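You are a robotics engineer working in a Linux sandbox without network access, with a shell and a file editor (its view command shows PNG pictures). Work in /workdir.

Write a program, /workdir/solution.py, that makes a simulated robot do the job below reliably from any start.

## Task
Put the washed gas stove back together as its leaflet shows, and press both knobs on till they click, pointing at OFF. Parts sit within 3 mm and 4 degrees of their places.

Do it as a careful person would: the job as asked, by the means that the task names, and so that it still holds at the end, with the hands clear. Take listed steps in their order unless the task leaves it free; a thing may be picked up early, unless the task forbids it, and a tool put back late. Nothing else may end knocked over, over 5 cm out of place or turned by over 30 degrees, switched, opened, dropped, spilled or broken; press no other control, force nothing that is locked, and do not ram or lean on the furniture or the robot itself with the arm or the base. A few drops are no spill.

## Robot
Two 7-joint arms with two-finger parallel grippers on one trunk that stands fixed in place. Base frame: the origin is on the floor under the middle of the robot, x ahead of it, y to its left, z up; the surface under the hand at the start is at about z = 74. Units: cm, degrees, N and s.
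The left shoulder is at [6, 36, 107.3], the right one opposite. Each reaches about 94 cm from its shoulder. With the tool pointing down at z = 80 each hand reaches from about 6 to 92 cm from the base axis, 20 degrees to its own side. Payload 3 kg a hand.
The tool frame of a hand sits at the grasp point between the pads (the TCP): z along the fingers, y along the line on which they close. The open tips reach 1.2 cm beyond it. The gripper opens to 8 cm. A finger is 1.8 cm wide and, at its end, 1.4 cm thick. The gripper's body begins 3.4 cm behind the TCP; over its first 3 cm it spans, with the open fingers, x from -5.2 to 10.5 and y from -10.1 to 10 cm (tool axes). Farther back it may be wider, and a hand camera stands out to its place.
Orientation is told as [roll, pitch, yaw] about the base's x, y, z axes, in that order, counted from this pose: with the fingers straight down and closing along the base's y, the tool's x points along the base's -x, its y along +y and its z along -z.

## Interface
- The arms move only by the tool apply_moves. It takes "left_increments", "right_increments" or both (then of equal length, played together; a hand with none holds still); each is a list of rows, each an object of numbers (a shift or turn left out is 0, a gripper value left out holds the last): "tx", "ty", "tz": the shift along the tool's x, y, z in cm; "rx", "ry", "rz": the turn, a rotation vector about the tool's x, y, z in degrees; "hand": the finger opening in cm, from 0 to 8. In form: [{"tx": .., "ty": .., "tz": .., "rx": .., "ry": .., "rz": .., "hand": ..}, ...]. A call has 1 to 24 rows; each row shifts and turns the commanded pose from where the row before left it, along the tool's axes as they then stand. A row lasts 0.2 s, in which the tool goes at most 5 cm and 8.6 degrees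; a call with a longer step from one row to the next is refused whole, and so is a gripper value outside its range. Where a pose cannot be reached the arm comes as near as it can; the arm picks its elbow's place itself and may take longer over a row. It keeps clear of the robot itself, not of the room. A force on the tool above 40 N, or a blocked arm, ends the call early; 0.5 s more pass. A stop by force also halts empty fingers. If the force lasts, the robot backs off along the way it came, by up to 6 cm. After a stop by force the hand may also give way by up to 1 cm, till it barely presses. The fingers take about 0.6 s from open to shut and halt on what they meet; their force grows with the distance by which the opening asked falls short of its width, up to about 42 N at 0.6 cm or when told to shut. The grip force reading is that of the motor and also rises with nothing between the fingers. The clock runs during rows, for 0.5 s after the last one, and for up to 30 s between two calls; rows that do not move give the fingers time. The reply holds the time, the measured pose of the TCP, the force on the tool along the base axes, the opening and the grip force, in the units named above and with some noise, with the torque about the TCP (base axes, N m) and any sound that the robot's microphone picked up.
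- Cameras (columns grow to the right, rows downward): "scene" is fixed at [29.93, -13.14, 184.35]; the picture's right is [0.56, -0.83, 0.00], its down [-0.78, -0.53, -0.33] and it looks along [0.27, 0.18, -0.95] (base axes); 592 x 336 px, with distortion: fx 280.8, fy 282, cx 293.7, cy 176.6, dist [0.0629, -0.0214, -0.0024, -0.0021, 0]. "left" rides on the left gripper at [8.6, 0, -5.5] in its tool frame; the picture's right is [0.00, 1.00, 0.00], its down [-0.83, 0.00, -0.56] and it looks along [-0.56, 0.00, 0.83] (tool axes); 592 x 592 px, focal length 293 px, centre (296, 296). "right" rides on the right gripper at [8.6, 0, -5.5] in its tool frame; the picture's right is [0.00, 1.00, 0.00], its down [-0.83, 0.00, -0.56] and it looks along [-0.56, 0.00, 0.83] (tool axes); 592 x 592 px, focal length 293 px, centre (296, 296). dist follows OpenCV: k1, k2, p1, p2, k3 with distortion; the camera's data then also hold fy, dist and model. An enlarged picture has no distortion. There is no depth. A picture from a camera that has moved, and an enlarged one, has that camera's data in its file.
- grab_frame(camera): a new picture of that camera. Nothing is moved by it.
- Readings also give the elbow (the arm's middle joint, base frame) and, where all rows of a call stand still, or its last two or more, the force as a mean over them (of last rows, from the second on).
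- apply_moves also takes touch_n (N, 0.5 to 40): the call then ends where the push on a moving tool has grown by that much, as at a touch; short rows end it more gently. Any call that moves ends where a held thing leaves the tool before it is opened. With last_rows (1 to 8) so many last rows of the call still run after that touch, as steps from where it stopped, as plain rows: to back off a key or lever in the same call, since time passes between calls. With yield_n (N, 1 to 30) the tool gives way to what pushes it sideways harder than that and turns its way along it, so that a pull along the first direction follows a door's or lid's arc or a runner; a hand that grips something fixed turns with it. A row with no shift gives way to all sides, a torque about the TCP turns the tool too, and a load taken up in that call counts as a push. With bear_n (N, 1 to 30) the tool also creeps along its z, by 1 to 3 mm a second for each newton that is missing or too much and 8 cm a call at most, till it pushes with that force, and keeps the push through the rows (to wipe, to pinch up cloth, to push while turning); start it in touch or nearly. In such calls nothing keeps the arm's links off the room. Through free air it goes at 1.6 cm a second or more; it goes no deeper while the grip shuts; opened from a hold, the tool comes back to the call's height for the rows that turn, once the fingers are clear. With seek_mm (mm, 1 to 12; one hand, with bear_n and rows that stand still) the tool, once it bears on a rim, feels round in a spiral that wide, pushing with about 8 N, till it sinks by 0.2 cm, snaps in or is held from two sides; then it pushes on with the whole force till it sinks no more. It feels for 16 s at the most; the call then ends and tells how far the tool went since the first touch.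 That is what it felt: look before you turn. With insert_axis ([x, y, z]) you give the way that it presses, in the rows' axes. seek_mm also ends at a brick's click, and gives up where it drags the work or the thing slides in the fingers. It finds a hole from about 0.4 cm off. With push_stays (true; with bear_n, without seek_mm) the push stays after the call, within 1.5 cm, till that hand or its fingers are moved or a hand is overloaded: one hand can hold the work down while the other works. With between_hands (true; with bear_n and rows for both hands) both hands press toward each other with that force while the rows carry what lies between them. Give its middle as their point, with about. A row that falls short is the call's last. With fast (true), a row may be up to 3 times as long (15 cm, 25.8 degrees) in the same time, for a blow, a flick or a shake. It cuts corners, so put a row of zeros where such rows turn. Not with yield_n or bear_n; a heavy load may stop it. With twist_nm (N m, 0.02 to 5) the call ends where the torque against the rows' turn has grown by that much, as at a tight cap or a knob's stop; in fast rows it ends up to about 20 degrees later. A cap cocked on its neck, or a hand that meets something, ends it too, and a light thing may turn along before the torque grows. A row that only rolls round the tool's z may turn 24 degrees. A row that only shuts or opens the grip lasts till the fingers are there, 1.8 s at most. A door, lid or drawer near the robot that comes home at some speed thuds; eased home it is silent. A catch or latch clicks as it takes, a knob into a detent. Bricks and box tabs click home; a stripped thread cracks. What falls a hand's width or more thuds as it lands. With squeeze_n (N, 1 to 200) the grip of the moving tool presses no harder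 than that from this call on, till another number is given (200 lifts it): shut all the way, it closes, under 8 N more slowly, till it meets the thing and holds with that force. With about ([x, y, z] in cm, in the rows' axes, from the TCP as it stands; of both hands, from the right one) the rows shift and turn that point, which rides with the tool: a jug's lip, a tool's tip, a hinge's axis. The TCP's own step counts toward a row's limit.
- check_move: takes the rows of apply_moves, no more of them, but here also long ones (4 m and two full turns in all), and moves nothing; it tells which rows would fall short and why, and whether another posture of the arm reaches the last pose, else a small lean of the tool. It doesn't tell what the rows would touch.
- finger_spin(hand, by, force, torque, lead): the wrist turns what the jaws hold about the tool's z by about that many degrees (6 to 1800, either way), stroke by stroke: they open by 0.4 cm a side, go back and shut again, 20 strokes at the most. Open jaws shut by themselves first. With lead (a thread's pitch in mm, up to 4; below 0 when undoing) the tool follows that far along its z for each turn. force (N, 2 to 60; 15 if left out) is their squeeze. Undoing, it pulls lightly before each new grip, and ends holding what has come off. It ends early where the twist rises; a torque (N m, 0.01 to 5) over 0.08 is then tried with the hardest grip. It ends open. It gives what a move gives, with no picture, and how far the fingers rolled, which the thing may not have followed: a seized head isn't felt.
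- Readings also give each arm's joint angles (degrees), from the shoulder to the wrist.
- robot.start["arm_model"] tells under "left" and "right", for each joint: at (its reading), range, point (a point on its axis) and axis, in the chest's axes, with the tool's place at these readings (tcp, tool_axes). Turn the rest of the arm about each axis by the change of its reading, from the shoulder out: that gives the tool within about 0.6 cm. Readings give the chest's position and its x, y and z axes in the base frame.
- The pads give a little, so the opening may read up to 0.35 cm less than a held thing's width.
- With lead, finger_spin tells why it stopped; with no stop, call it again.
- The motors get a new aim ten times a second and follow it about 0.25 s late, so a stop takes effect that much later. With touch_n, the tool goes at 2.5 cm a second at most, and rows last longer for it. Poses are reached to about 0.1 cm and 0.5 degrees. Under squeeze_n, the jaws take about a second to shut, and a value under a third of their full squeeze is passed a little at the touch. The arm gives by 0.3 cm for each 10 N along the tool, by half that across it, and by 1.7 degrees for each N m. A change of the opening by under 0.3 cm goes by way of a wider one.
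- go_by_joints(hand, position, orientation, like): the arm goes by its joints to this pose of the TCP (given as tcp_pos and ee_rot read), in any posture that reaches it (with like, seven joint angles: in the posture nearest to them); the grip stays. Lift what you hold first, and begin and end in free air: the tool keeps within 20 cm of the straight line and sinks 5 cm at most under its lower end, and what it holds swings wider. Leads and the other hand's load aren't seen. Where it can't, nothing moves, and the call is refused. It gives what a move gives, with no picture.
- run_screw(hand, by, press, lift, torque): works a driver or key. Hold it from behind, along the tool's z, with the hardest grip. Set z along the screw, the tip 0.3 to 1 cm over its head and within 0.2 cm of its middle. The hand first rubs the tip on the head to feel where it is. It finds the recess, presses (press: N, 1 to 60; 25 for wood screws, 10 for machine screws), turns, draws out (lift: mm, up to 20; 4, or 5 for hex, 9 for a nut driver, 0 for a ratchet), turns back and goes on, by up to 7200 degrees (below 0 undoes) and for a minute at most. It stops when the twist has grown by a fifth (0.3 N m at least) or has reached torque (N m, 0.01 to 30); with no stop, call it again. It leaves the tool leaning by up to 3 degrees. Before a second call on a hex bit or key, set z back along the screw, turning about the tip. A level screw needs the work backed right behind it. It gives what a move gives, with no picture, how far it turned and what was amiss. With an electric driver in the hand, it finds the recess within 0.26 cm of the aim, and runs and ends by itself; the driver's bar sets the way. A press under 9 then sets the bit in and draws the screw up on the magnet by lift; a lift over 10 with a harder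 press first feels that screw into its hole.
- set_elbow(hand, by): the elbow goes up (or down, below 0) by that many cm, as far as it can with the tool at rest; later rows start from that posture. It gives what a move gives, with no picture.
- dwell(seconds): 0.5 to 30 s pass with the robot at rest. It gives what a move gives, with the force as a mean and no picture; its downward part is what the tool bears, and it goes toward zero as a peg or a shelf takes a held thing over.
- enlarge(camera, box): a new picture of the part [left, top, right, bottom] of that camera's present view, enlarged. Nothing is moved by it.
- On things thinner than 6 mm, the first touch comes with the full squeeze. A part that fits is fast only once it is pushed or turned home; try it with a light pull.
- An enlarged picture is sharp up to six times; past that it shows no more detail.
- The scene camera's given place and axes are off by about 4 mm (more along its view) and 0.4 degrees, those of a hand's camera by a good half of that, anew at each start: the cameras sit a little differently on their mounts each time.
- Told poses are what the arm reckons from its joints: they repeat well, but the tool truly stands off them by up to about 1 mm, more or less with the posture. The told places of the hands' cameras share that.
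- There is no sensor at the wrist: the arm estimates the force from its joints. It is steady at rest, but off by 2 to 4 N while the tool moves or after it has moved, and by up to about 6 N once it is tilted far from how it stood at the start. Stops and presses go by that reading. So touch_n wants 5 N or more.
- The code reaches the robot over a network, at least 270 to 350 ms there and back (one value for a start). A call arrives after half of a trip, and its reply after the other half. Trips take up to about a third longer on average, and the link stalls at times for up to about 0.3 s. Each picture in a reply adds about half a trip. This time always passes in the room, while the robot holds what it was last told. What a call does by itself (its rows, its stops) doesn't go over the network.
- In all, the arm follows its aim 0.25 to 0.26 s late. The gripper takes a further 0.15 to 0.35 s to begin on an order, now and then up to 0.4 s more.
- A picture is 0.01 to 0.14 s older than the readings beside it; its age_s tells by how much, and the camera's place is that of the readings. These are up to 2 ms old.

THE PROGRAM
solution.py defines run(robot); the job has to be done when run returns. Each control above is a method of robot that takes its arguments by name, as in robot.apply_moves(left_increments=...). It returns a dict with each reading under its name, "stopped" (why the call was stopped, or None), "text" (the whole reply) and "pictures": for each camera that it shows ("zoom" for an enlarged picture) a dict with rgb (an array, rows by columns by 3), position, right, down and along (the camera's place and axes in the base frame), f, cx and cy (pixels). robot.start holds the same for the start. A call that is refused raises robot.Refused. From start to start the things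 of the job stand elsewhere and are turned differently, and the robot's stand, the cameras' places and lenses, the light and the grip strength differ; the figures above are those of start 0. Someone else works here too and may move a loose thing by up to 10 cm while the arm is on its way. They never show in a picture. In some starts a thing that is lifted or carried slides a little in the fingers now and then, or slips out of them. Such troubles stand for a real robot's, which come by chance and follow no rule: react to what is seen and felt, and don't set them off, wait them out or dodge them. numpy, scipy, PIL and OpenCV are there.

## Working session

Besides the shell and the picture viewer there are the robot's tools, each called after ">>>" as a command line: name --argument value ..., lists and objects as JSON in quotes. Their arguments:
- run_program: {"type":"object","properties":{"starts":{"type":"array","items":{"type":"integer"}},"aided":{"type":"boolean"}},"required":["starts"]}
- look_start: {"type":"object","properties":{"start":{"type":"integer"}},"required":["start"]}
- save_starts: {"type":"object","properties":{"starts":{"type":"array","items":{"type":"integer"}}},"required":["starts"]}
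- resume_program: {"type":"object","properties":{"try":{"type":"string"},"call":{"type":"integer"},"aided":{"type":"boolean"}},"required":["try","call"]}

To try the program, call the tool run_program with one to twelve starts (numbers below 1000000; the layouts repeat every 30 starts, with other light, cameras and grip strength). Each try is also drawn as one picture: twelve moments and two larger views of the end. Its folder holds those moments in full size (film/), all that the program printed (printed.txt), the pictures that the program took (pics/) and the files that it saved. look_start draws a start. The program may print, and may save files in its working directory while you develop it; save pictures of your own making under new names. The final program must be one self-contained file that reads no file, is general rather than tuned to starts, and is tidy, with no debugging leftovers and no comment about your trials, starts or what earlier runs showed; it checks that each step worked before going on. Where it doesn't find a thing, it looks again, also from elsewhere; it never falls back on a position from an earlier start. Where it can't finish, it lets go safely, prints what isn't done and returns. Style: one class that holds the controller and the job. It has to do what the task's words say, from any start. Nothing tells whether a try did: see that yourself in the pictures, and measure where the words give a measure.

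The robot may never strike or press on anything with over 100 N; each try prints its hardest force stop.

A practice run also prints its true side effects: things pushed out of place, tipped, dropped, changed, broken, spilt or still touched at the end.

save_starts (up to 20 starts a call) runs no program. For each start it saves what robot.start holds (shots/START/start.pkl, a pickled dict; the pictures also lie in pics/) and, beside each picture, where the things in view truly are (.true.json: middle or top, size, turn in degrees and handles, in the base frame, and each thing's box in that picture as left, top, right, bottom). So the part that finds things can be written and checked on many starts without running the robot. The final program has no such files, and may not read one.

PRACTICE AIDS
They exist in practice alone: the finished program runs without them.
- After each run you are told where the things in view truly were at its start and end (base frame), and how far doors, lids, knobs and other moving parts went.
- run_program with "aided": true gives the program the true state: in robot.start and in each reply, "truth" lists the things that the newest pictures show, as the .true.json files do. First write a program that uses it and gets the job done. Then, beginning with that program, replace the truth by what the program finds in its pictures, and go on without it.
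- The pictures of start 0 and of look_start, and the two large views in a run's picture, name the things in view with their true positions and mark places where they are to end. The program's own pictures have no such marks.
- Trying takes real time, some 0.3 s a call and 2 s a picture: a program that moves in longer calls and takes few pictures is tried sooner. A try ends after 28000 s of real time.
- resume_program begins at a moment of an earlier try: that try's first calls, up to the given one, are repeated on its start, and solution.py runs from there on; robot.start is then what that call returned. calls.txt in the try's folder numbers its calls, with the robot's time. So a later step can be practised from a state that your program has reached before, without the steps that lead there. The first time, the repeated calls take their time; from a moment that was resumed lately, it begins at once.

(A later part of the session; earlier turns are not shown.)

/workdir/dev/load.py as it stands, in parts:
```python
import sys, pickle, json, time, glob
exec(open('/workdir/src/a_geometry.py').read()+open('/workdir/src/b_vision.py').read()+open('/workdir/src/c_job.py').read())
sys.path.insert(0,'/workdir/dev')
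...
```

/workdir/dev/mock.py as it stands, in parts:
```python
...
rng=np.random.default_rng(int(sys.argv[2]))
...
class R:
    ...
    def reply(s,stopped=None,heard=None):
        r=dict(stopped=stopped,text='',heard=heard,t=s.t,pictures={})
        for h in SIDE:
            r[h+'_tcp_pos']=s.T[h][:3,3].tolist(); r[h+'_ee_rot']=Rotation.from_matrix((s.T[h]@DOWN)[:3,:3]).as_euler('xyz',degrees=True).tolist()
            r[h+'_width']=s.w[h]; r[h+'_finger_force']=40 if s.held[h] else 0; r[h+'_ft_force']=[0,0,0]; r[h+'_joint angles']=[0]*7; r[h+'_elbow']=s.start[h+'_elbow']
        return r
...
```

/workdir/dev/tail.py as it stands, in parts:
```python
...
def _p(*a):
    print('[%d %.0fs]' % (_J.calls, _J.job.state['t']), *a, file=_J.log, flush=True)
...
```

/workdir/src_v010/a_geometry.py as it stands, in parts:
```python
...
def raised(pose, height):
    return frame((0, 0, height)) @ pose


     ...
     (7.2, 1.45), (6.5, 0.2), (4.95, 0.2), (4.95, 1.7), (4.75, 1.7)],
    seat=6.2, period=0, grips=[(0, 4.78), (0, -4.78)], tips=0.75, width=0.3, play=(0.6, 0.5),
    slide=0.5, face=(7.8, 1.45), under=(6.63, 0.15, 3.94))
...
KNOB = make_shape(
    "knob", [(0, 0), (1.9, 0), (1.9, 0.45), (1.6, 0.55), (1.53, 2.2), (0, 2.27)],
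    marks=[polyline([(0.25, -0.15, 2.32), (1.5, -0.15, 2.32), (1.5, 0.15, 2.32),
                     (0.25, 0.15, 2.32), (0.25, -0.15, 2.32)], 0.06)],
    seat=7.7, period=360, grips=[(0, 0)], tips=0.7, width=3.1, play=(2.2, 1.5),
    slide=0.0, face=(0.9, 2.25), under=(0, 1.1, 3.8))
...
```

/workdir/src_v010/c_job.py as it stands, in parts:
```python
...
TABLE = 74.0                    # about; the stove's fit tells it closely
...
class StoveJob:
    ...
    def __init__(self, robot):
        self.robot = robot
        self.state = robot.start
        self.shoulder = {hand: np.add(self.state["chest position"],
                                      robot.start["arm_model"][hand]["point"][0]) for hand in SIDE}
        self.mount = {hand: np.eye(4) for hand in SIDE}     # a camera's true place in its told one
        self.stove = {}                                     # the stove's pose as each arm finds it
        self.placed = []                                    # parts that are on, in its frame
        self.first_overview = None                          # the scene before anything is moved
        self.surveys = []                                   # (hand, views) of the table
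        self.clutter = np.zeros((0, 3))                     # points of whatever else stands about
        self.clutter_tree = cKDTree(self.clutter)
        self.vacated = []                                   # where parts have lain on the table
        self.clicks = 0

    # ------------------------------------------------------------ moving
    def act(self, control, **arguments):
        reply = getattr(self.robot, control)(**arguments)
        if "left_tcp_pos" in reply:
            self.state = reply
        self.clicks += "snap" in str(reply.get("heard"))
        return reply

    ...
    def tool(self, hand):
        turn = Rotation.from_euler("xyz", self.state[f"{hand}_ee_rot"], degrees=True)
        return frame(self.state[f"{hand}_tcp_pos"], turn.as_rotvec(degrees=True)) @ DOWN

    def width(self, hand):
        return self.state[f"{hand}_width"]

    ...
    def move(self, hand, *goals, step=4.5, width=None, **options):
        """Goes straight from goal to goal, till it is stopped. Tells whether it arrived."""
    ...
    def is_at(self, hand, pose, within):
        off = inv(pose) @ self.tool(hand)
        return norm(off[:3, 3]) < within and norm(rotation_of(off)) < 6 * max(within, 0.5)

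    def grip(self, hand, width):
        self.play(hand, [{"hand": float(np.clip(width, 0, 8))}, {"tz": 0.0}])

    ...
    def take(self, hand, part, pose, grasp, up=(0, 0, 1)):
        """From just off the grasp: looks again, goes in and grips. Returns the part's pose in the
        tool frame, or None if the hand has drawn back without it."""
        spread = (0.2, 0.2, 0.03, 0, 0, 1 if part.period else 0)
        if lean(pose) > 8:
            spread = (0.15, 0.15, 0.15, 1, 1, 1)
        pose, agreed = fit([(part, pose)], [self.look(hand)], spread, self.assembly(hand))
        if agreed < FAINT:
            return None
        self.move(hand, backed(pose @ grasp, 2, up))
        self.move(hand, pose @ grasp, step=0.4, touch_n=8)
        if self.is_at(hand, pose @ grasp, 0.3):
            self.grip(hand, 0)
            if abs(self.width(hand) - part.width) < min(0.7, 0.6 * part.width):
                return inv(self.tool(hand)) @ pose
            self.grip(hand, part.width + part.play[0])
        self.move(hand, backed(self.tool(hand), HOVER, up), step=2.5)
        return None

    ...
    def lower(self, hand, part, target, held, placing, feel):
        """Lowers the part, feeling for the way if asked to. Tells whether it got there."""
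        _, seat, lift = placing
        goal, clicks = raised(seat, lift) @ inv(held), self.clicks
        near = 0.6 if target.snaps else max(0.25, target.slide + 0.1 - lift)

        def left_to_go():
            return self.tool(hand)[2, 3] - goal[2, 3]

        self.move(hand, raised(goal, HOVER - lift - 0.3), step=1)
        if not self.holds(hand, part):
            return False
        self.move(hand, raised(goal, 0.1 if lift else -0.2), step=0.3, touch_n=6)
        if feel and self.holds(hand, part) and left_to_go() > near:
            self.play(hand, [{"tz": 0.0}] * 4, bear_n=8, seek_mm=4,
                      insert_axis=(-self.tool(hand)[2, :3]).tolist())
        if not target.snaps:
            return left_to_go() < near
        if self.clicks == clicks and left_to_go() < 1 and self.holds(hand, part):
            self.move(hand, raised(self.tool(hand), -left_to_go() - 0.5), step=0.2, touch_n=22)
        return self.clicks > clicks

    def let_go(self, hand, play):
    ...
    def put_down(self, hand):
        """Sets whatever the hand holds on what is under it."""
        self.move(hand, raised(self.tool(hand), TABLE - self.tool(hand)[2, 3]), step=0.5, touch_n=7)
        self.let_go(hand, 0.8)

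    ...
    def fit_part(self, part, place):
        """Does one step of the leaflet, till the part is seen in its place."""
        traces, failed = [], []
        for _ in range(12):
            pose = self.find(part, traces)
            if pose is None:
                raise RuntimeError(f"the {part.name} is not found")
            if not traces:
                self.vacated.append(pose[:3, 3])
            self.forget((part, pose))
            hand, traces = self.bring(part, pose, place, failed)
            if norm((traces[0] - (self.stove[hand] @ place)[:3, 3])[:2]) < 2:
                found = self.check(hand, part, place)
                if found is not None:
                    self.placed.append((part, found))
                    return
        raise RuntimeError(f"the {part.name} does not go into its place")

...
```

```bash
cd /workdir && python3 - <<'EOF'
import re
def sub(f, a, b):
    s = open(f).read(); assert s.count(a) == 1, (f, a, s.count(a)); open(f, 'w').write(s.replace(a, b))
A, C = 'src/a_geometry.py', 'src/c_job.py'
sub(A, "grips=[(0, 0)], tips=0.7, width=3.1", "grips=[(0, 0)], tips=0.95, width=3.1")
sub(A, "(0, -4.78)], tips=0.75,", "(0, -4.78)], tips=0.85,")
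sub(C, "        self.clicks = 0\n", "        self.clicked = False                                # a knob has clicked on and stayed on\n")
sub(C, """        self.clicks += "snap" in str(reply.get("heard"))
""", """        heard = str(reply.get("heard"))
        if "snap" in heard or "pop" in heard:
            self.clicked = heard.rfind("snap") > heard.rfind("pop")
""")
sub(C, """    def grip(self, hand, width):
""", """    def ease(self, hand, goal, step, touch, within):
        \"\"\"Goes slowly toward the goal, till it is that near or touches something. The force
        reading wavers, so a touch counts only once it is felt twice at the same place.\"\"\"
        for _ in range(4):
            before = self.tool(hand)
            self.move(hand, goal, step=step, touch_n=touch)
            if self.is_at(hand, goal, within) or self.is_at(hand, before, 0.15):
                return

    def grip(self, hand, width):
""")
sub(C, """        self.move(hand, pose @ grasp, step=0.4, touch_n=8)
        if self.is_at(hand, pose @ grasp, 0.3):
""", """        self.ease(hand, pose @ grasp, step=0.4, touch=8, within=0.25)
        if self.is_at(hand, pose @ grasp, 0.45):
""")
sub(C, """        goal, clicks = raised(seat, lift) @ inv(held), self.clicks
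""", """        goal = raised(seat, lift) @ inv(held)
""")
sub(C, """        self.move(hand, raised(goal, 0.1 if lift else -0.2), step=0.3, touch_n=6)
""", """        self.ease(hand, raised(goal, 0.1 if lift else -0.2), step=0.3, touch=6, within=0.45)
""")
sub(C, "if self.clicks == clicks and left_to_go() < 1", "if not self.clicked and left_to_go() < 1")
sub(C, "        return self.clicks > clicks\n", "        return self.clicked\n")
sub(C, """        self.move(hand, raised(self.tool(hand), TABLE - self.tool(hand)[2, 3]), step=0.5, touch_n=7)
""", """        floor = raised(self.tool(hand), TABLE - self.tool(hand)[2, 3])
        self.ease(hand, floor, step=0.5, touch=7, within=0.5)
""")
sub(C, """        traces, failed = [], []
        for _ in range(12):""", """        traces, failed, self.clicked = [], [], False
        for _ in range(12):""")
sub(C, """                if found is not None:
                    self.placed""", """                if found is not None and (self.clicked or part is not KNOB):
                    self.placed""")
EOF
grep -n "pop" runs/008*/log.txt | head -3 | cut -c1-200
cat > dev/stage.py <<'EOF'


# ======== development only: staged drops
class Staged(Dev):
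    countdown = None
    def __init__(self, robot):
        super().__init__(robot)
        self.rng = np.random.default_rng(SEED + int(abs(robot.start['pictures']['scene']['position'][0]) * 1e3))
        self.done = set()
    def line_up(self, hand, part, target, held):
        key = len(self.placed)
        if key not in self.done and self.rng.random() < RATE:
            self.done.add(key)
            if MODE == 'carry':
                self.countdown = int(self.rng.integers(3, 22))
            else:
                return self.flip(hand, part, held)
        self.done.add(key)
        r = super().line_up(hand, part, target, held)
        self.countdown = None
        return r
    def play(self, hand, rows, **options):
        if self.countdown is not None:
            if self.countdown < len(rows) - 2:
                k, self.countdown = self.countdown, None
                rows = [dict(r) for r in rows[:k + 4]]
                rows[k]['hand'] = min(8, self.width(hand) + 1.5)
                r = super().play(hand, rows, **options)
                _p('STAGED drop in row', k, r[hand + '_tcp_pos'])
                super().play(hand, [{'tz': 0.0}] * 3)
                super().play(hand, [{'hand': 0.0}, {'tz': 0.0}])
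                return dict(self.state, stopped='staged')
            self.countdown -= len(rows) - 2
        return super().play(hand, rows, **options)
Dev = Staged
EOF
cat > build.sh <<'EOF'
#!/bin/bash
cd /workdir
cat src/a_geometry.py src/b_vision.py src/c_job.py > solution.py
if [ -n "$1" ]; then cat dev/tail.py >> solution.py; fi
if [ "$1" = stage ]; then cat dev/stage.py >> solution.py; echo "MODE, RATE, SEED = '$2', $3, $4" >> solution.py; fi
python3 -c "import ast;ast.parse(open('solution.py').read())" && wc -l solution.py
EOF
./build.sh dev && timeout 500 python3 dev/mock.py 3 1 0.0 | tail -5
```

```text
runs/008_start0/log.txt:395:[358 1207s]   ! apply_moves  heard pop [] [54.07, 0.39, 87.01] [-0.6, -0.1, -1.6] w 3.04
runs/008_start0/log.txt:440:[389 1307s]   ! apply_moves  heard pop [] [54.11, 0.52, 86.87] [-0.8, -0.6, -2.0] w 3.1
runs/008_start0/log.txt:485:[420 1407s]   ! apply_moves  heard pop [] [54.19, 0.49, 86.93] [-2.7, -1.2, 0.1] w 3.1
1496 solution.py
plan pan support (47.70 -37.30 74.00 h-148.0 l0.0) 4 right (-3.68 -3.68 4.80 h-135.0 l0.0)
plan knob (44.70 40.60 74.00 h-30.0 l0.0) 1 left (0.00 0.00 2.24 h0.0 l8.0)
plan knob (60.90 39.10 74.00 h-32.0 l0.0) 1 left (0.00 0.00 2.15 h0.0 l0.0)
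The stove is together, and both knobs are on at OFF.
142 290.1999999999921
```

```bash
cd /workdir && ./build.sh stage carry 1.0 1
```

```text
1532 solution.py
```

>>> run_program --starts '[13,14,15,16,17,18]' --aided true

```text
start 13: the program ran to its end; ended at 1906 s after 626 calls; force stops 1, the hardest at 43 N; side effects: none; picture: runs/011_start13/film.png
truly, at the start (base frame, cm): drip ring middle [56.3, 28.2, 75.0], turned -99.0 degrees; burner base middle [74.4, 25.1, 75.1], turned -71.0 degrees; brass flame ring middle [90.0, 36.8, 74.9], turned 35.0 degrees; burner ring cover middle [66.1, -28.1, 74.5], turned -77.0 degrees; brass crown middle [80.7, -35.7, 75.7], turned -78.0 degrees; crown cover middle [69.6, -42.2, 74.7], turned 139.0 degrees; pan support middle [42.8, -29.6, 76.6], turned 30.0 degrees; stove knob middle [33.6, 29.7, 75.1], turned 173.0 degrees; stove knob middle [38.6, 37.2, 75.1], turned 101.0 degrees; gas stove middle [64.6, 1.0, 78.6], turned -90.0 degrees
truly, at the end (base frame, cm): drip ring middle [65.4, 1.0, 81.2], turned -114.0 degrees; burner base middle [65.3, 1.0, 81.7], turned -114.0 degrees; brass flame ring middle [65.3, 1.0, 83.2], turned 1.0 degrees; burner ring cover middle [65.4, 1.0, 84.1], turned -98.0 degrees; brass crown middle [65.3, 0.9, 83.1], turned 172.0 degrees; crown cover middle [65.2, 1.0, 84.8], turned 125.0 degrees; pan support middle [65.4, 0.9, 84.1], turned 90.0 degrees; stove knob middle [54.1, 11.6, 82.8], turned -90.0 degrees; stove knob middle [54.1, -9.6, 82.8], turned -91.0 degrees; kulfi mould middle [51.9, -60.8, 75.2], turned 164.0 degrees; green mould lid middle [53.0, -49.5, 74.7], turned -90.0 degrees; kulfi mould middle [60.1, -60.7, 75.2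], turned 161.0 degrees; pink mould lid middle [61.0, -49.5, 74.7], turned -90.0 degrees
The stove is together, and both knobs are on at OFF.

start 14: the program ran to its end; ended at 1181 s after 388 calls; force stops 0; side effects: none; picture: runs/011_start14/film.png
truly, at the start (base frame, cm): drip ring middle [60.2, 27.2, 75.0], turned -88.0 degrees; burner base middle [79.0, 24.7, 75.1], turned -90.0 degrees; brass flame ring middle [81.0, 36.6, 74.9], turned 100.0 degrees; burner ring cover middle [75.9, -22.4, 74.5], turned -92.0 degrees; brass crown middle [72.6, -35.2, 75.7], turned 141.0 degrees; crown cover middle [61.5, -42.6, 74.7], turned 13.0 degrees; pan support middle [39.2, -28.1, 76.6], turned 127.0 degrees; stove knob middle [46.4, 27.4, 75.1], turned -125.0 degrees; stove knob middle [71.2, 41.3, 75.1], turned 69.0 degrees; gas stove middle [64.6, 1.0, 78.6], turned -90.0 degrees
truly, at the end (base frame, cm): drip ring middle [65.2, 0.9, 81.2], turned -103.0 degrees; burner base middle [65.4, 1.1, 81.7], turned 162.0 degrees; brass flame ring middle [65.3, 1.1, 83.2], turned 69.0 degrees; burner ring cover middle [65.3, 1.1, 84.1], turned -78.0 degrees; brass crown middle [65.4, 1.1, 83.1], turned 174.0 degrees; crown cover middle [64.8, -5.6, 82.5], turned 38.0 degrees; pan support middle [65.3, 1.0, 84.1], turned -180.0 degrees; stove knob middle [54.1, 11.6, 82.8], turned -90.0 degrees; stove knob middle [70.0, 17.4, 75.7], turned 72.0 degrees; kulfi mould middle [51.9, -60.8, 75.2], turned 164.0 degrees; green mould lid middle [53.0, -49.5, 74.7], turned -90.0 degrees; kulfi mould middle [60.1, -60.7, 75.2], turned 161.0 degrees; pink mould lid middle [61.0, -49.5, 74.7], turned -90.0 degrees
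Giving up: the knob lies where no hand can take it
Not done: knob

start 15: the program ran to its end; ended at 1733 s after 587 calls; force stops 3, the hardest at 41 N; side effects: none; picture: runs/011_start15/film.png
truly, at the start (base frame, cm): drip ring middle [52.0, 16.6, 75.0], turned -178.0 degrees; burner base middle [73.1, 20.2, 75.1], turned -175.0 degrees; brass flame ring middle [90.5, 25.5, 74.9], turned -110.0 degrees; burner ring cover middle [78.0, -34.4, 74.5], turned -86.0 degrees; brass crown middle [79.9, -51.7, 75.7], turned -165.0 degrees; crown cover middle [54.0, -52.5, 74.7], turned -119.0 degrees; pan support middle [57.7, -36.2, 76.6], turned -91.0 degrees; stove knob middle [63.8, 29.7, 75.1], turned 164.0 degrees; stove knob middle [73.3, 34.1, 75.1], turned -51.0 degrees; gas stove middle [69.6, -9.0, 78.6], turned -90.0 degrees
truly, at the end (base frame, cm): drip ring middle [70.4, -8.9, 81.2], turned 173.0 degrees; burner base middle [70.3, -9.0, 81.7], turned 124.0 degrees; brass flame ring middle [70.2, -9.0, 83.2], turned -152.0 degrees; burner ring cover middle [70.3, -9.0, 84.1], turned -72.0 degrees; brass crown middle [70.3, -9.0, 83.1], turned -151.0 degrees; crown cover middle [70.2, -9.0, 84.8], turned 87.0 degrees; pan support middle [70.4, -9.0, 84.1], turned 0.0 degrees; stove knob middle [59.1, 1.6, 82.8], turned -90.0 degrees; stove knob middle [59.1, -19.6, 82.8], turned -90.0 degrees; green mould lid middle [58.0, -59.5, 74.7], turned -90.0 degrees; kulfi mould middle [56.9, -70.8, 75.2], turned 164.0 degrees
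The stove is together, and both knobs are on at OFF.

start 16: the program ran to its end; ended at 909 s after 329 calls; force stops 0; side effects: none; picture: runs/011_start16/film.png
truly, at the start (base frame, cm): drip ring middle [50.2, 24.1, 75.0], turned -107.0 degrees; burner base middle [77.9, 18.8, 75.1], turned 36.0 degrees; brass flame ring middle [83.2, 33.8, 74.9], turned -126.0 degrees; burner ring cover middle [71.3, -29.2, 74.5], turned -176.0 degrees; brass crown middle [81.9, -34.2, 75.7], turned 179.0 degrees; crown cover middle [69.7, -43.5, 74.7], turned 99.0 degrees; pan support middle [47.9, -30.6, 76.6], turned 9.0 degrees; stove knob middle [44.3, 40.2, 75.1], turned 47.0 degrees; stove knob middle [66.9, 27.2, 75.1], turned 47.0 degrees; gas stove middle [64.6, -4.0, 78.6], turned -90.0 degrees; stove leaflet middle [96.5, -9.1, 87.3], turned -87.0 degrees; pink mould lid middle [61.0, -54.5, 74.7], turned -90.0 degrees; yellow mould lid middle [69.0, -54.5, 74.7], turned -90.0 degrees
truly, at the end (base frame, cm): drip ring middle [65.3, -4.0, 81.2], turned -121.0 degrees; burner base middle [65.3, -4.0, 81.7], turned -6.0 degrees; brass flame ring middle [65.3, -4.1, 83.2], turned -157.0 degrees; burner ring cover middle [65.3, -4.0, 84.1], turned -161.0 degrees; crown cover middle [65.4, -3.9, 84.8], turned 88.0 degrees; pan support middle [65.3, -3.9, 84.1], turned 0.0 degrees; stove knob middle [54.1, -14.6, 82.8], turned -90.0 degrees; green mould lid middle [53.0, -54.5, 74.7], turned -90.0 degrees; kulfi mould middle [51.9, -65.8, 75.2], turned 164.0 degrees; pink mould lid middle [61.0, -54.5, 74.7], turned -90.0 degrees; kulfi mould middle [60.1, -65.7, 75.2], turned 161.0 degrees
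The stove is together, and both knobs are on at OFF.

start 17: the program ran to its end; ended at 1297 s after 455 calls; force stops 0; side effects: stove button was dropped, not set down; stove support was dropped, not set down; stove crown was dropped, not set down; picture: runs/011_start17/film.png
truly, at the start (base frame, cm): drip ring middle [58.5, 23.5, 75.0], turned -90.0 degrees; burner base middle [75.6, 24.2, 75.1], turned 49.0 degrees; brass flame ring middle [92.6, 34.3, 74.9], turned -162.0 degrees; burner ring cover middle [77.0, -27.5, 74.5], turned -87.0 degrees; brass crown middle [75.1, -38.2, 75.7], turned -139.0 degrees; crown cover middle [87.5, -45.7, 74.7], turned -121.0 degrees; pan support middle [55.8, -32.6, 76.6], turned -18.0 degrees; stove knob middle [40.7, 11.6, 75.1], turned -178.0 degrees; stove knob middle [55.7, 37.2, 75.1], turned 55.0 degrees; gas stove middle [64.6, -4.0, 78.6], turned -90.0 degrees; pink mould lid middle [61.0, -54.5, 74.7], turned -90.0 degrees; yellow mould lid middle [69.0, -54.5, 74.7], turned -90.0 degrees; stove leaflet middle [96.3, -4.9, 87.3], turned -87.0 degrees; green mould lid middle [53.0, -54.5, 74.7], turned -90.0 degrees
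truly, at the end (base frame, cm): drip ring middle [65.2, -4.1, 81.2], turned -106.0 degrees; burner base middle [65.4, -4.0, 81.7], turned 14.0 degrees; brass flame ring middle [65.3, -4.1, 83.2], turned 163.0 degrees; burner ring cover middle [65.3, -4.1, 84.1], turned -56.0 degrees; crown cover middle [65.3, -4.0, 84.8], turned -91.0 degrees; pan support middle [65.3, -4.0, 84.1], turned 0.0 degrees; stove knob middle [47.9, 15.0, 75.7], turned 123.0 degrees; stove knob middle [54.1, 6.6, 82.8], turned -90.0 degrees; green mould lid middle [53.0, -54.5, 74.7], turned -90.0 degrees; kulfi mould middle [51.9, -65.8, 75.2], turned 164.0 degrees; pink mould lid middle [61.0, -54.5, 74.7], turned -90.0 degrees; kulfi mould middle [60.1, -65.7, 75.2], turned 161.0 degrees
Giving up: the knob lies where no hand can take it
Not done: knob

start 18: the program ran to its end; ended at 1409 s after 482 calls; force stops 0; side effects: none; picture: runs/011_start18/film.png
truly, at the start (base frame, cm): drip ring middle [58.8, 23.3, 75.0], turned -94.0 degrees; burner base middle [82.1, 20.6, 75.1], turned 79.0 degrees; brass flame ring middle [81.0, 38.7, 74.9], turned 29.0 degrees; burner ring cover middle [72.3, -28.0, 74.5], turned -57.0 degrees; brass crown middle [85.7, -35.2, 75.7], turned -143.0 degrees; crown cover middle [73.8, -42.5, 74.7], turned -119.0 degrees; pan support middle [49.6, -37.6, 76.6], turned 139.0 degrees; stove knob middle [43.9, 37.3, 75.1], turned -99.0 degrees; stove knob middle [68.8, 38.0, 75.1], turned -9.0 degrees; gas stove middle [69.6, -4.0, 78.6], turned -90.0 degrees
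truly, at the end (base frame, cm): drip ring middle [70.2, -3.9, 81.2], turned -109.0 degrees; burner base middle [70.3, -4.0, 81.7], turned 95.0 degrees; brass flame ring middle [70.3, -3.9, 83.2], turned 28.0 degrees; burner ring cover middle [70.3, -3.8, 84.1], turned -32.0 degrees; crown cover middle [70.3, -4.0, 84.8], turned -92.0 degrees; pan support middle [70.2, -3.9, 84.1], turned -180.0 degrees; stove knob middle [59.1, 6.6, 82.8], turned -90.0 degrees; stove knob middle [59.1, -14.6, 82.8], turned -91.0 degrees; green mould lid middle [58.0, -54.5, 74.7], turned -90.0 degrees; kulfi mould middle [56.9, -65.8, 75.2], turned 164.0 degrees; pink mould lid middle [66.0, -54.5, 74.7], turned -90.0 degrees
The stove is together, and both knobs are on at OFF.
```

```bash
cd /workdir && cat > dev/sg.sh <<'EOF'
#!/bin/bash
# staged-run summary
for d in /workdir/runs/$1*; do echo "== $d"; grep -E "STAGED|LOOK_FOR|PLAN|BRING|TURN_OVER|CHECK|TAKE.*None|LOWER.*False|PUT_DOWN|failed|left the tool|heard [^Ns]|blocked|over 40|SURVEY|memory|short|fit [0-9]+ take" $d/log.txt | grep -v -E "^\[[0-9] |^\[1[0-9] " | sed -E 's/ +cpu [0-9]+$//; s/ +fit [0-9]+ take [a-z ]+\[.*TRUE/        true/' | cut -c1-${2:-150}; done
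EOF
chmod +x dev/sg.sh; dev/sg.sh 011_start14; dev/sg.sh 011_start17
```

```text
== /workdir/runs/011_start14
[46 129s] LOOK_FOR drip ring [60.31 27.22 73.6 ] => (60.30 27.16 73.75 h-0.0 l0.0)
[46 129s] PLAN drip ring (60.30 27.16 73.75 h-0.0 l0.0) => [left (-4.14 -2.39 2.05 h-60.0 l0.0)]
[49 140s]        true [60.2, 27.2, 75.0] h2 l0 foot 74.0
[54 154s] STAGED drop in row 13 [60.67, -0.26, 86.45]
[56 157s]   travel failed left (60.71 -0.27 85.52 h-75.0 l0.1) (60.68 -0.23 86.48 h-75.4 l0.2) [7.4, 37.5, 29.1, 101.9, -23.7, 46.8, -27.4] 1.13883690
[58 161s] BRING drip ring (60.30 27.16 73.75 h-0.0 l0.0) => [left [[65.33  1.02 84.36] [60.3  27.16 73.75]]]
[62 168s] CHECK left drip ring => (-0.09 0.08 6.20 h-0.0 l0.5)
[66 179s] LOOK_FOR burner base [79.05 24.73 73.71] => (79.05 24.75 73.71 h0.0 l0.0)
[66 179s] PLAN burner base (79.05 24.75 73.71 h0.0 l0.0) => [left (2.08 3.59 2.30 h-30.0 l0.0)]
[68 185s]        true [79.0, 24.7, 75.1] h0 l0 foot 74.0
[73 197s]   ! apply_moves  heard thud [] [75.86, 16.75, 88.17] [0.0, 0.9, 0.1] w 1.95
[73 197s] STAGED drop in row 6 [75.86, 16.75, 88.17]
[75 200s]   travel failed left (69.31 2.11 86.17 h-74.8 l0.1) (75.85 16.69 88.18 h-49.7 l0.2) [-2.4, 46.0, 23.5, 82.1, -20.1, 56.0, -23.8] 6.789424533
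[77 204s] BRING burner base (79.05 24.75 73.71 h0.0 l0.0) => [left [[72.74 14.02 85.82] [79.05 24.75 73.71]]]
[87 240s] LOOK_FOR burner base [72.74 14.02 85.82] => (77.61 21.81 73.72 h135.0 l0.2)
[87 240s] PLAN burner base (77.61 21.81 73.72 h135.0 l0.2) => [left (4.01 -1.07 2.30 h-105.0 l0.0)]
[89 246s]        true [77.6, 21.8, 75.1] h-3 l0 foot 74.0
[100 273s] BRING burner base (77.61 21.81 73.72 h135.0 l0.2) => [left [[65.38  1.06 80.69] [77.61 21.81 73.72]]]
[104 280s] CHECK left burner base => (0.09 0.07 6.63 h-0.0 l0.1)
[108 290s] LOOK_FOR flame ring [81.13 36.55 73.71] => (81.04 36.61 73.72 h0.0 l0.0)
[108 290s] PLAN flame ring (81.04 36.61 73.72 h0.0 l0.0) => [left (-2.69 -2.69 2.00 h-45.0 l0.0)]
[110 296s]        true [81.0, 36.6, 74.9] h-170 l0 foot 74.0
[120 320s] BRING flame ring (81.04 36.61 73.72 h0.0 l0.0) => [left [[65.33  0.97 82.07] [81.04 36.61 73.72]]]
[124 327s] CHECK left flame ring => (0.02 -0.06 8.33 h-0.0 l0.2)
[129 346s] LOOK_FOR ring cover [ 75.9  -22.25  73.98] => (75.82 -22.20 74.03 h0.0 l0.0)
[129 346s] PLAN ring cover (75.82 -22.20 74.03 h0.0 l0.0) => [right (3.10 -1.79 1.40 h60.0 l0.0)]
[131 353s]        true [75.9, -22.4, 74.5] h-2 l0 foot 74.0
[141 376s] BRING ring cover (75.82 -22.20 74.03 h0.0 l0.0) => [right [[65.1   1.22 83.69] [ 75.82 -22.2   74.03]]]
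[145 383s] CHECK right ring cover => (-0.04 0.08 9.65 h-0.0 l0.5)
[150 400s] LOOK_FOR crown [ 72.52 -35.05  73.96] => (72.51 -35.02 73.97 h0.0 l0.0)
[150 400s] PLAN crown (72.51 -35.02 73.97 h0.0 l0.0) => [right (0.00 0.00 3.60 h45.0 l0.0)]
[152 409s]        true [72.6, -35.2, 75.7] h-129 l0 foot 74.0
[157 421s]   ! apply_moves  heard thud [] [71.18, -28.45, 90.31] [0.1, -1.7, 1.0] w 5.55
[157 421s] STAGED drop in row 4 [71.18, -28.45, 90.31]
[159 425s]   travel failed right (65.15 1.19 88.45 h75.0 l0.3) (71.20 -28.40 90.36 h50.1 l0.3) [-12.7, 31.6, 21.7, 102.2, -15.2, 48.8, -34.0] 2.283127
[161 429s] BRING crown (72.51 -35.02 73.97 h0.0 l0.0) => [right [[ 71.19 -28.39  86.77] [ 72.51 -35.02  73.97]]]
[171 462s] LOOK_FOR crown [ 71.19 -28.39  86.77] => (72.62 -34.82 73.96 h177.3 l0.4)
[171 462s] PLAN crown (72.62 -34.82 73.96 h177.3 l0.4) => [right (0.00 0.00 3.60 h-135.0 l0.0)]
[173 472s]        true [72.7, -35.0, 75.7] h-129 l0 foot 74.0
[183 497s] BRING crown (72.62 -34.82 73.96 h177.3 l0.4) => [right [[65.15  1.2  82.52] [ 72.62 -34.82  73.96]]]
[187 504s] CHECK right crown => (0.06 0.06 7.43 h0.0 l0.3)
[191 517s] LOOK_FOR crown cover [ 61.32 -42.37  73.97] => (61.40 -42.40 73.98 h0.0 l0.0)
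[191 517s] PLAN crown cover (61.40 -42.40 73.98 h0.0 l0.0) => [right (0.00 0.00 1.65 h45.0 l0.0)]
[193 523s]        true [61.5, -42.6, 74.7] h103 l0 foot 74.0
[198 538s] STAGED drop in row 16 [65.29, 1.28, 89.2]
[200 542s]   travel failed right (65.19 1.23 89.21 h75.0 l0.4) (65.29 1.26 89.21 h74.9 l0.2) [12.7, 40.6, 23.9, 89.9, -19.3, 53.3, -31.9] 1.8159726367
[202 545s] BRING crown cover (61.40 -42.40 73.98 h0.0 l0.0) => [right [[65.24  1.23 87.57] [ 61.4  -42.4   73.98]]]
[206 552s] CHECK right crown cover => (-0.02 -0.11 9.91 h0.0 l0.5)
[212 580s] SURVEY left 36 => None
[217 596s] SURVEY right 36 => None
[221 609s] LOOK_FOR pan support [ 39.11 -27.97  73.87] => (39.17 -28.04 73.85 h37.2 l0.0)
[221 609s] PLAN pan support (39.17 -28.04 73.85 h37.2 l0.0) => [right (3.68 3.68 4.89 h45.0 l8.0)]
[224 621s]        true [39.2, -28.1, 76.6] h-143 l0 foot 74.0
[229 634s] STAGED drop in row 11 [57.5, -0.09, 91.77]
[231 637s]   travel failed right (61.44 4.89 89.87 h135.0 l8.3) (57.47 -0.10 91.79 h125.4 l8.7) [12.7, 26.9, 26.2, 108.0, -26.3, 51.2, -71.6] 0.003307
[233 641s] BRING pan support (39.17 -28.04 73.85 h37.2 l0.0) => [right [[60.51 -4.39 86.92] [ 39.17 -28.04  73.85]]]
[243 694s] LOOK_FOR pan support [60.51 -4.39 86.92] => (55.06 -10.94 79.15 h-117.7 l33.4)
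[243 694s] PLAN pan support (55.06 -10.94 79.15 h-117.7 l33.4) => [right (3.68 -3.68 4.89 h135.0 l8.0)]
[245 700s]        true [54.2, -12.4, 81.4] h-118 l35 foot 73.1
[255 724s] BRING pan support (55.06 -10.94 79.15 h-117.7 l33.4) => [right [[65.09  1.24 81.46] [ 55.06 -10.94  79.15]]]
[259 730s] CHECK right pan support => (0.00 0.06 7.37 h0.2 l0.2)
[265 756s] LOOK_FOR knob [46.44 27.44 73.73] => (46.42 27.37 73.75 h-34.2 l0.0)
[265 756s] PLAN knob (46.42 27.37 73.75 h-34.2 l0.0) => [left (0.00 0.00 2.24 h0.0 l8.0)]
[267 761s]        true [46.4, 27.4, 75.1] h-35 l0 foot 74.0
[272 774s]   ! apply_moves  heard thud [] [50.23, 19.41, 87.11] [-2.0, 2.0, -0.5] w 4.6
[272 774s] STAGED drop in row 5 [50.23, 19.41, 87.11]
[274 777s]   travel failed left (54.12 11.62 87.10 h0.1 l8.2) (50.22 19.44 87.09 h-17.1 l8.0) [-8.4, 12.0, 28.2, 137.1, -7.7, 40.6, 8.7] 0.01613813132
[276 781s] BRING knob (46.42 27.37 73.75 h-34.2 l0.0) => [left [[50.23 19.45 84.91] [46.42 27.37 73.75]]]
[287 822s] LOOK_FOR knob [50.23 19.45 84.91] => (46.79 26.52 73.83 h-33.0 l1.5)
[287 822s] PLAN knob (46.79 26.52 73.83 h-33.0 l1.5) => [left (0.00 0.00 2.24 h0.0 l8.0)]
[289 828s]        true [46.8, 26.5, 75.1] h-33 l0 foot 74.0
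[300 852s] BRING knob (46.79 26.52 73.83 h-33.0 l1.5) => [left [[54.14 11.66 81.46] [46.79 26.52 73.83]]]
[304 859s] CHECK left knob => (-11.23 10.61 7.77 h-0.3 l0.5)
[309 881s] LOOK_FOR knob [46.44 27.44 73.73] => None
[314 895s] LOOK_FOR knob [71.31 41.25 73.72] => (71.26 41.28 73.73 h158.9 l0.0)
[314 895s] PLAN knob (71.26 41.28 73.73 h158.9 l0.0) => [left (0.00 0.00 2.15 h180.0 l0.0)]
[316 901s]        true [71.2, 41.3, 75.1] h159 l0 foot 74.0
[321 913s]   ! apply_moves  heard thud [] [69.61, 36.75, 91.05] [0.1, 1.0, 0.5] w 4.6
[321 913s] STAGED drop in row 5 [69.61, 36.75, 91.05]
[323 916s]   travel failed left (54.06 -9.59 87.06 h179.9 l0.2) (69.63 36.72 91.09 h-35.8 l0.4) [-25.7, 28.7, 27.2, 107.3, -17.2, 47.7, -25.5] 0.05615
[325 920s] BRING knob (71.26 41.28 73.73 h158.9 l0.0) => [left [[69.6  36.71 88.94] [71.26 41.28 73.73]]]
[333 941s] LOOK_FOR knob [69.6  36.71 88.94] => None
[341 977s] LOOK_FOR knob [71.26 41.28 73.73] => None
[354 1038s] LOOK_FOR knob [69.59  3.93 76.  ] => None
[365 1083s] LOOK_FOR knob [60.47 -3.9  76.  ] => None
[376 1128s] LOOK_FOR knob [75.4  -4.44 76.  ] => None
[387 1170s] LOOK_FOR knob [70.61 18.12 76.  ] => (71.03 17.89 75.71 h-99.0 l79.8)
[387 1170s] PLAN knob (71.03 17.89 75.71 h-99.0 l79.8) => [None None]
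[387 1170s] PLAN knob (71.03 17.89 75.71 h-99.0 l79.8) => [None None]
[387 1170s] PLAN knob (71.03 17.89 75.71 h-99.0 l79.8) => [None None]
[388 1181s] memory 480 cpu 311.339525524
== /workdir/runs/011_start17
[46 127s] LOOK_FOR drip ring [58.46 23.51 73.73] => (58.44 23.41 73.85 h0.0 l0.0)
[46 127s] PLAN drip ring (58.44 23.41 73.85 h0.0 l0.0) => [left (4.14 2.39 2.05 h-60.0 l0.0)]
[49 139s]        true [58.5, 23.5, 75.0] h0 l0 foot 74.0
[54 151s]   ! apply_moves stopped in row 7 (left hand): the held thing left the tool; the commanded pose is now the measured one heard None [] [62.56,
[54 151s] STAGED drop in row 19 [62.56, 25.58, 87.59]
[56 153s]   travel failed left (69.84 -2.89 85.63 h-75.2 l0.1) (62.52 25.61 87.64 h-60.3 l0.4) [-15.6, 22.9, 26.0, 122.0, -16.2, 37.9, -38.9] 1.512326
[58 157s] BRING drip ring (58.44 23.41 73.85 h0.0 l0.0) => [left [[58.39 23.28 85.52] [58.44 23.41 73.85]]]
[68 196s] LOOK_FOR drip ring [58.39 23.28 85.52] => (58.29 23.39 73.94 h0.1 l0.6)
[68 196s] PLAN drip ring (58.29 23.39 73.94 h0.1 l0.6) => [left (4.14 2.39 2.05 h-60.0 l0.0)]
[70 203s]        true [58.4, 23.5, 75.0] h0 l0 foot 74.0
[80 228s] BRING drip ring (58.29 23.39 73.94 h0.1 l0.6) => [left [[65.33 -4.11 80.13] [58.29 23.39 73.94]]]
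[84 235s] CHECK left drip ring => (0.16 0.03 6.29 h-0.0 l0.5)
[88 246s] LOOK_FOR burner base [75.5  24.1  73.82] => (75.54 24.13 73.82 h-0.0 l0.0)
[88 246s] PLAN burner base (75.54 24.13 73.82 h-0.0 l0.0) => [left (2.93 2.93 2.30 h-45.0 l0.0)]
[90 253s]        true [75.6, 24.2, 75.1] h139 l0 foot 74.0
[95 266s] STAGED drop in row 11 [69.49, -2.04, 88.14]
[97 269s]   travel failed left (69.22 -3.03 86.19 h-75.4 l0.4) (69.49 -2.08 88.16 h-74.5 l0.4) [13.8, 49.7, 24.3, 75.6, -21.6, 59.6, -33.0] 2.78630525
[99 272s] BRING burner base (75.54 24.13 73.82 h-0.0 l0.0) => [left [[65.53 -3.19 85.88] [75.54 24.13 73.82]]]
[103 279s] CHECK left burner base => None
[114 321s] LOOK_FOR burner base [65.53 -3.19 85.88] => (68.88 6.10 82.05 h-44.5 l6.4)
[114 321s] PLAN burner base (68.88 6.10 82.05 h-44.5 l6.4) => [left (1.07 4.01 2.30 h-15.0 l0.0)]
[119 339s]        true [68.8, 6.3, 83.1] h121 l6 foot 81.3
[131 365s] BRING burner base (68.88 6.10 82.05 h-44.5 l6.4) => [left [[65.23 -4.09 80.76] [68.88  6.1  82.05]]]
[135 372s] CHECK left burner base => (0.05 0.04 6.65 h0.0 l0.2)
[139 382s] LOOK_FOR flame ring [92.65 34.05 73.82] => (92.56 34.17 73.82 h0.0 l0.0)
[139 382s] PLAN flame ring (92.56 34.17 73.82 h0.0 l0.0) => [left (-1.90 -3.29 2.18 h-30.0 l24.0)]
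[141 387s]        true [92.6, 34.3, 74.9] h-72 l0 foot 74.0
[146 400s]   ! apply_moves  heard thud [] [84.51, 23.04, 87.81] [1.9, 0.9, 1.3] w 3.12
[146 400s] STAGED drop in row 5 [84.51, 23.04, 87.81]
[148 403s]   travel failed left (61.99 -5.92 87.74 h-60.1 l23.6) (84.50 23.06 87.79 h-36.3 l23.9) [-1.6, 49.4, 12.8, 81.0, 5.4, 29.9, -35.6] 5.4492801
[150 407s] BRING flame ring (92.56 34.17 73.82 h0.0 l0.0) => [left [[86.75 26.04 85.69] [92.56 34.17 73.82]]]
[160 441s] LOOK_FOR flame ring [86.75 26.04 85.69] => (91.96 32.99 73.89 h45.7 l0.2)
[160 441s] PLAN flame ring (91.96 32.99 73.89 h45.7 l0.2) => [left (-3.67 -0.98 2.18 h-75.0 l24.0)]
[162 448s]        true [92.0, 33.1, 74.9] h-74 l0 foot 74.0
[174 476s] BRING flame ring (91.96 32.99 73.89 h45.7 l0.2) => [left [[65.3  -4.1  82.17] [91.96 32.99 73.89]]]
[178 482s] CHECK left flame ring => (0.08 -0.06 8.33 h-0.0 l0.3)
[184 503s] LOOK_FOR ring cover [ 77.26 -27.6   74.02] => (77.20 -27.56 74.04 h-0.0 l0.0)
[184 503s] PLAN ring cover (77.20 -27.56 74.04 h-0.0 l0.0) => [right (2.53 -2.53 1.40 h45.0 l0.0)]
[186 509s]        true [77.0, -27.5, 74.5] h3 l0 foot 74.0
[193 525s] STAGED drop in row 0 [68.76, -4.93, 88.43]
[197 532s] BRING ring cover (77.20 -27.56 74.04 h-0.0 l0.0) => [right [[65.47 -4.08 87.08] [ 77.2  -27.56  74.04]]]
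[201 538s] CHECK right ring cover => (-0.04 -0.15 9.72 h-0.0 l0.6)
[205 550s] LOOK_FOR crown [ 75.28 -38.29  73.98] => (75.26 -38.24 73.98 h0.0 l0.0)
[205 550s] PLAN crown (75.26 -38.24 73.98 h0.0 l0.0) => [right (0.00 0.00 3.60 h45.0 l0.0)]
[207 559s]        true [75.1, -38.2, 75.7] h-49 l0 foot 74.0
[212 573s]   ! apply_moves  heard thud [] [65.53, -4.01, 98.52] [1.1, -0.4, -0.5] w 5.57
[212 573s] STAGED drop in row 16 [65.53, -4.01, 98.52]
[214 576s]   travel failed right (65.49 -4.02 88.55 h74.9 l0.1) (65.53 -4.03 98.53 h74.9 l0.1) [1.6, 30.6, 32.1, 93.5, -18.0, 61.2, -36.0] 6.832190596
[216 580s] BRING crown (75.26 -38.24 73.98 h0.0 l0.0) => [right [[65.51 -4.08 94.87] [ 75.26 -38.24  73.98]]]
[220 586s] CHECK right crown => None
[230 620s] LOOK_FOR crown [65.51 -4.08 94.87] => (66.75 -9.02 83.40 h-75.4 l74.0)
[230 620s] PLAN crown (66.75 -9.02 83.40 h-75.4 l74.0) => [right (0.00 0.00 3.79 h165.0 l32.0)]
[233 629s]        true [67.0, -10.6, 83.8] h-51 l74 foot 80.6
[243 653s] BRING crown (66.75 -9.02 83.40 h-75.4 l74.0) => [right [[65.53 -4.07 82.62] [66.75 -9.02 83.4 ]]]
[247 660s] CHECK right crown => (0.02 -0.03 7.51 h0.0 l0.4)
[251 674s] LOOK_FOR crown cover [ 87.69 -45.81  73.99] => (87.70 -45.73 74.00 h0.0 l0.0)
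[251 674s] PLAN crown cover (87.70 -45.73 74.00 h0.0 l0.0) => [right (0.00 0.00 1.80 h0.0 l16.0)]
[253 680s]        true [87.5, -45.7, 74.7] h-31 l0 foot 74.0
[258 693s]   ! apply_moves  heard thud [] [79.75, -44.75, 99.43] [0.2, 0.6, -1.1] w 5.81
[258 693s] STAGED drop in row 9 [79.75, -44.75, 99.43]
[260 696s]   travel failed right (65.45 -4.06 89.43 h60.2 l15.9) (79.76 -44.74 99.42 h0.3 l15.8) [-12.5, 30.9, 6.5, 91.2, -1.9, 42.4, -6.5] 1.29017186
[262 700s] BRING crown cover (87.70 -45.73 74.00 h0.0 l0.0) => [right [[ 79.77 -44.77  97.58] [ 87.7  -45.73  74.  ]]]
[272 733s] LOOK_FOR crown cover [ 79.77 -44.77  97.58] => (81.28 -44.91 74.11 h149.7 l0.4)
[272 733s] PLAN crown cover (81.28 -44.91 74.11 h149.7 l0.4) => [right (0.00 0.00 1.65 h-105.0 l0.0)]
[274 741s]        true [81.2, -44.8, 74.7] h-31 l0 foot 74.0
[285 769s] BRING crown cover (81.28 -44.91 74.11 h149.7 l0.4) => [right [[65.44 -4.1  84.49] [ 81.28 -44.91  74.11]]]
[289 775s] CHECK right crown cover => (-0.05 0.05 10.16 h0.0 l0.7)
[293 795s] LOOK_FOR pan support [ 55.96 -32.62  73.87] => (56.01 -32.64 73.96 h71.8 l0.0)
[293 795s] PLAN pan support (56.01 -32.64 73.96 h71.8 l0.0) => [right (-3.68 3.68 4.80 h-45.0 l0.0)]
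[295 803s]        true [55.8, -32.6, 76.6] h72 l0 foot 74.0
[300 818s]   ! apply_moves  heard thud [] [61.74, -7.77, 109.82] [1.0, 0.9, -2.0] w 2.09
[300 818s] STAGED drop in row 18 [61.74, -7.77, 109.82]
[302 821s]   travel failed right (61.81 -7.73 89.75 h45.0 l0.2) (61.73 -7.76 109.81 h45.2 l0.1) [9.5, 13.0, 19.1, 98.4, -4.5, 69.3, -15.4] 0.000415587
[304 824s] BRING pan support (56.01 -32.64 73.96 h71.8 l0.0) => [right [[ 65.4   -4.06 105.08] [ 56.01 -32.64  73.96]]]
[308 830s] CHECK right pan support => None
[318 882s] LOOK_FOR pan support [ 65.4   -4.06 105.08] => (63.36 -4.37 81.97 h13.1 l3.4)
[318 882s] PLAN pan support (63.36 -4.37 81.97 h13.1 l3.4) => [right (-3.68 -3.68 4.80 h45.0 l0.0)]
[320 889s]        true [63.0, -4.4, 84.6] h103 l3 foot 81.5
[330 913s] BRING pan support (63.36 -4.37 81.97 h13.1 l3.4) => [right [[65.48 -4.02 81.51] [63.36 -4.37 81.97]]]
[334 919s] CHECK right pan support => (-0.02 0.03 7.41 h-0.2 l0.1)
[340 939s] LOOK_FOR knob [55.69 37.2  73.83] => (55.64 37.15 73.83 h147.6 l0.0)
[340 939s] PLAN knob (55.64 37.15 73.83 h147.6 l0.0) => [left (0.00 0.00 2.15 h180.0 l0.0)]
[342 945s]        true [55.7, 37.2, 75.1] h145 l0 foot 74.0
[347 959s]   ! apply_moves  heard thud [] [54.79, 21.83, 87.25] [1.6, 0.3, -0.2] w 4.61
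[347 959s] STAGED drop in row 14 [54.79, 21.83, 87.25]
[349 962s]   travel failed left (54.06 6.51 87.24 h179.7 l0.2) (54.79 21.84 87.26 h-106.5 l0.2) [-21.1, 15.7, 36.0, 135.3, -17.1, 33.3, -78.1] 0.09054
[351 966s] BRING knob (55.64 37.15 73.83 h147.6 l0.0) => [left [[54.73 21.84 85.04] [55.64 37.15 73.83]]]
[364 1010s] LOOK_FOR knob [54.73 21.84 85.04] => (54.75 22.95 73.85 h80.9 l1.6)
[364 1010s] PLAN knob (54.75 22.95 73.85 h80.9 l1.6) => [left (0.00 0.00 2.15 h180.0 l0.0)]
[366 1017s]        true [54.8, 23.0, 75.1] h78 l0 foot 74.0
[380 1047s] BRING knob (54.75 22.95 73.85 h80.9 l1.6) => [left [[54.12  6.51 81.66] [54.75 22.95 73.85]]]
[385 1058s] CHECK left knob => (-11.27 10.59 7.76 h0.2 l0.5)
[390 1076s] LOOK_FOR knob [55.69 37.2  73.83] => None
[394 1085s] SURVEY left 36 => None
[398 1095s] LOOK_FOR knob [40.63 11.45 73.83] => (40.67 11.50 73.85 h-87.4 l0.0)
[398 1095s] PLAN knob (40.67 11.50 73.85 h-87.4 l0.0) => [right (0.00 0.00 2.15 h-165.0 l0.0)]
[402 1110s]        true [40.7, 11.6, 75.1] h-88 l0 foot 74.0
[407 1122s]   ! apply_moves  heard thud [] [45.34, 2.79, 87.26] [-0.1, 1.1, -2.2] w 4.54
[407 1122s] STAGED drop in row 6 [45.34, 2.79, 87.26]
[409 1125s]   travel failed right (54.21 -14.62 87.28 h-164.8 l0.1) (45.36 2.82 87.26 h136.7 l0.2) [4.8, 23.8, 39.3, 126.0, -24.3, 37.6, -75.4] 0.1997
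[411 1129s] BRING knob (40.67 11.50 73.85 h-87.4 l0.0) => [right [[45.33  2.83 85.17] [40.67 11.5  73.85]]]
[424 1175s] LOOK_FOR knob [45.33  2.83 85.17] => None
[436 1219s] LOOK_FOR knob [40.67 11.5  73.85] => (48.54 15.81 75.84 h-43.6 l78.6)
[436 1219s] PLAN knob (48.54 15.81 75.84 h-43.6 l78.6) => [None None]
[436 1219s] PLAN knob (48.54 15.81 75.84 h-43.6 l78.6) => [None None]
[436 1219s] PLAN knob (48.54 15.81 75.84 h-43.6 l78.6) => [left (0.00 -0.00 -0.10 h-75.0 l48.0)]
[439 1235s]        true [47.9, 15.0, 75.7] h-147 l101 foot 73.0
[443 1244s] TAKE left knob => None
[443 1244s] BRING knob (48.54 15.81 75.84 h-43.6 l78.6) => [left [[48.54 15.81 75.84]]]
[454 1286s] LOOK_FOR knob [48.54 15.81 75.84] => (48.53 15.80 75.93 h-124.6 l78.3)
[454 1286s] PLAN knob (48.53 15.80 75.93 h-124.6 l78.3) => [None None]
[454 1286s] PLAN knob (48.53 15.80 75.93 h-124.6 l78.3) => [None None]
[454 1286s] PLAN knob (48.53 15.80 75.93 h-124.6 l78.3) => [None None]
[455 1297s] memory 419 cpu 301.47466474
```

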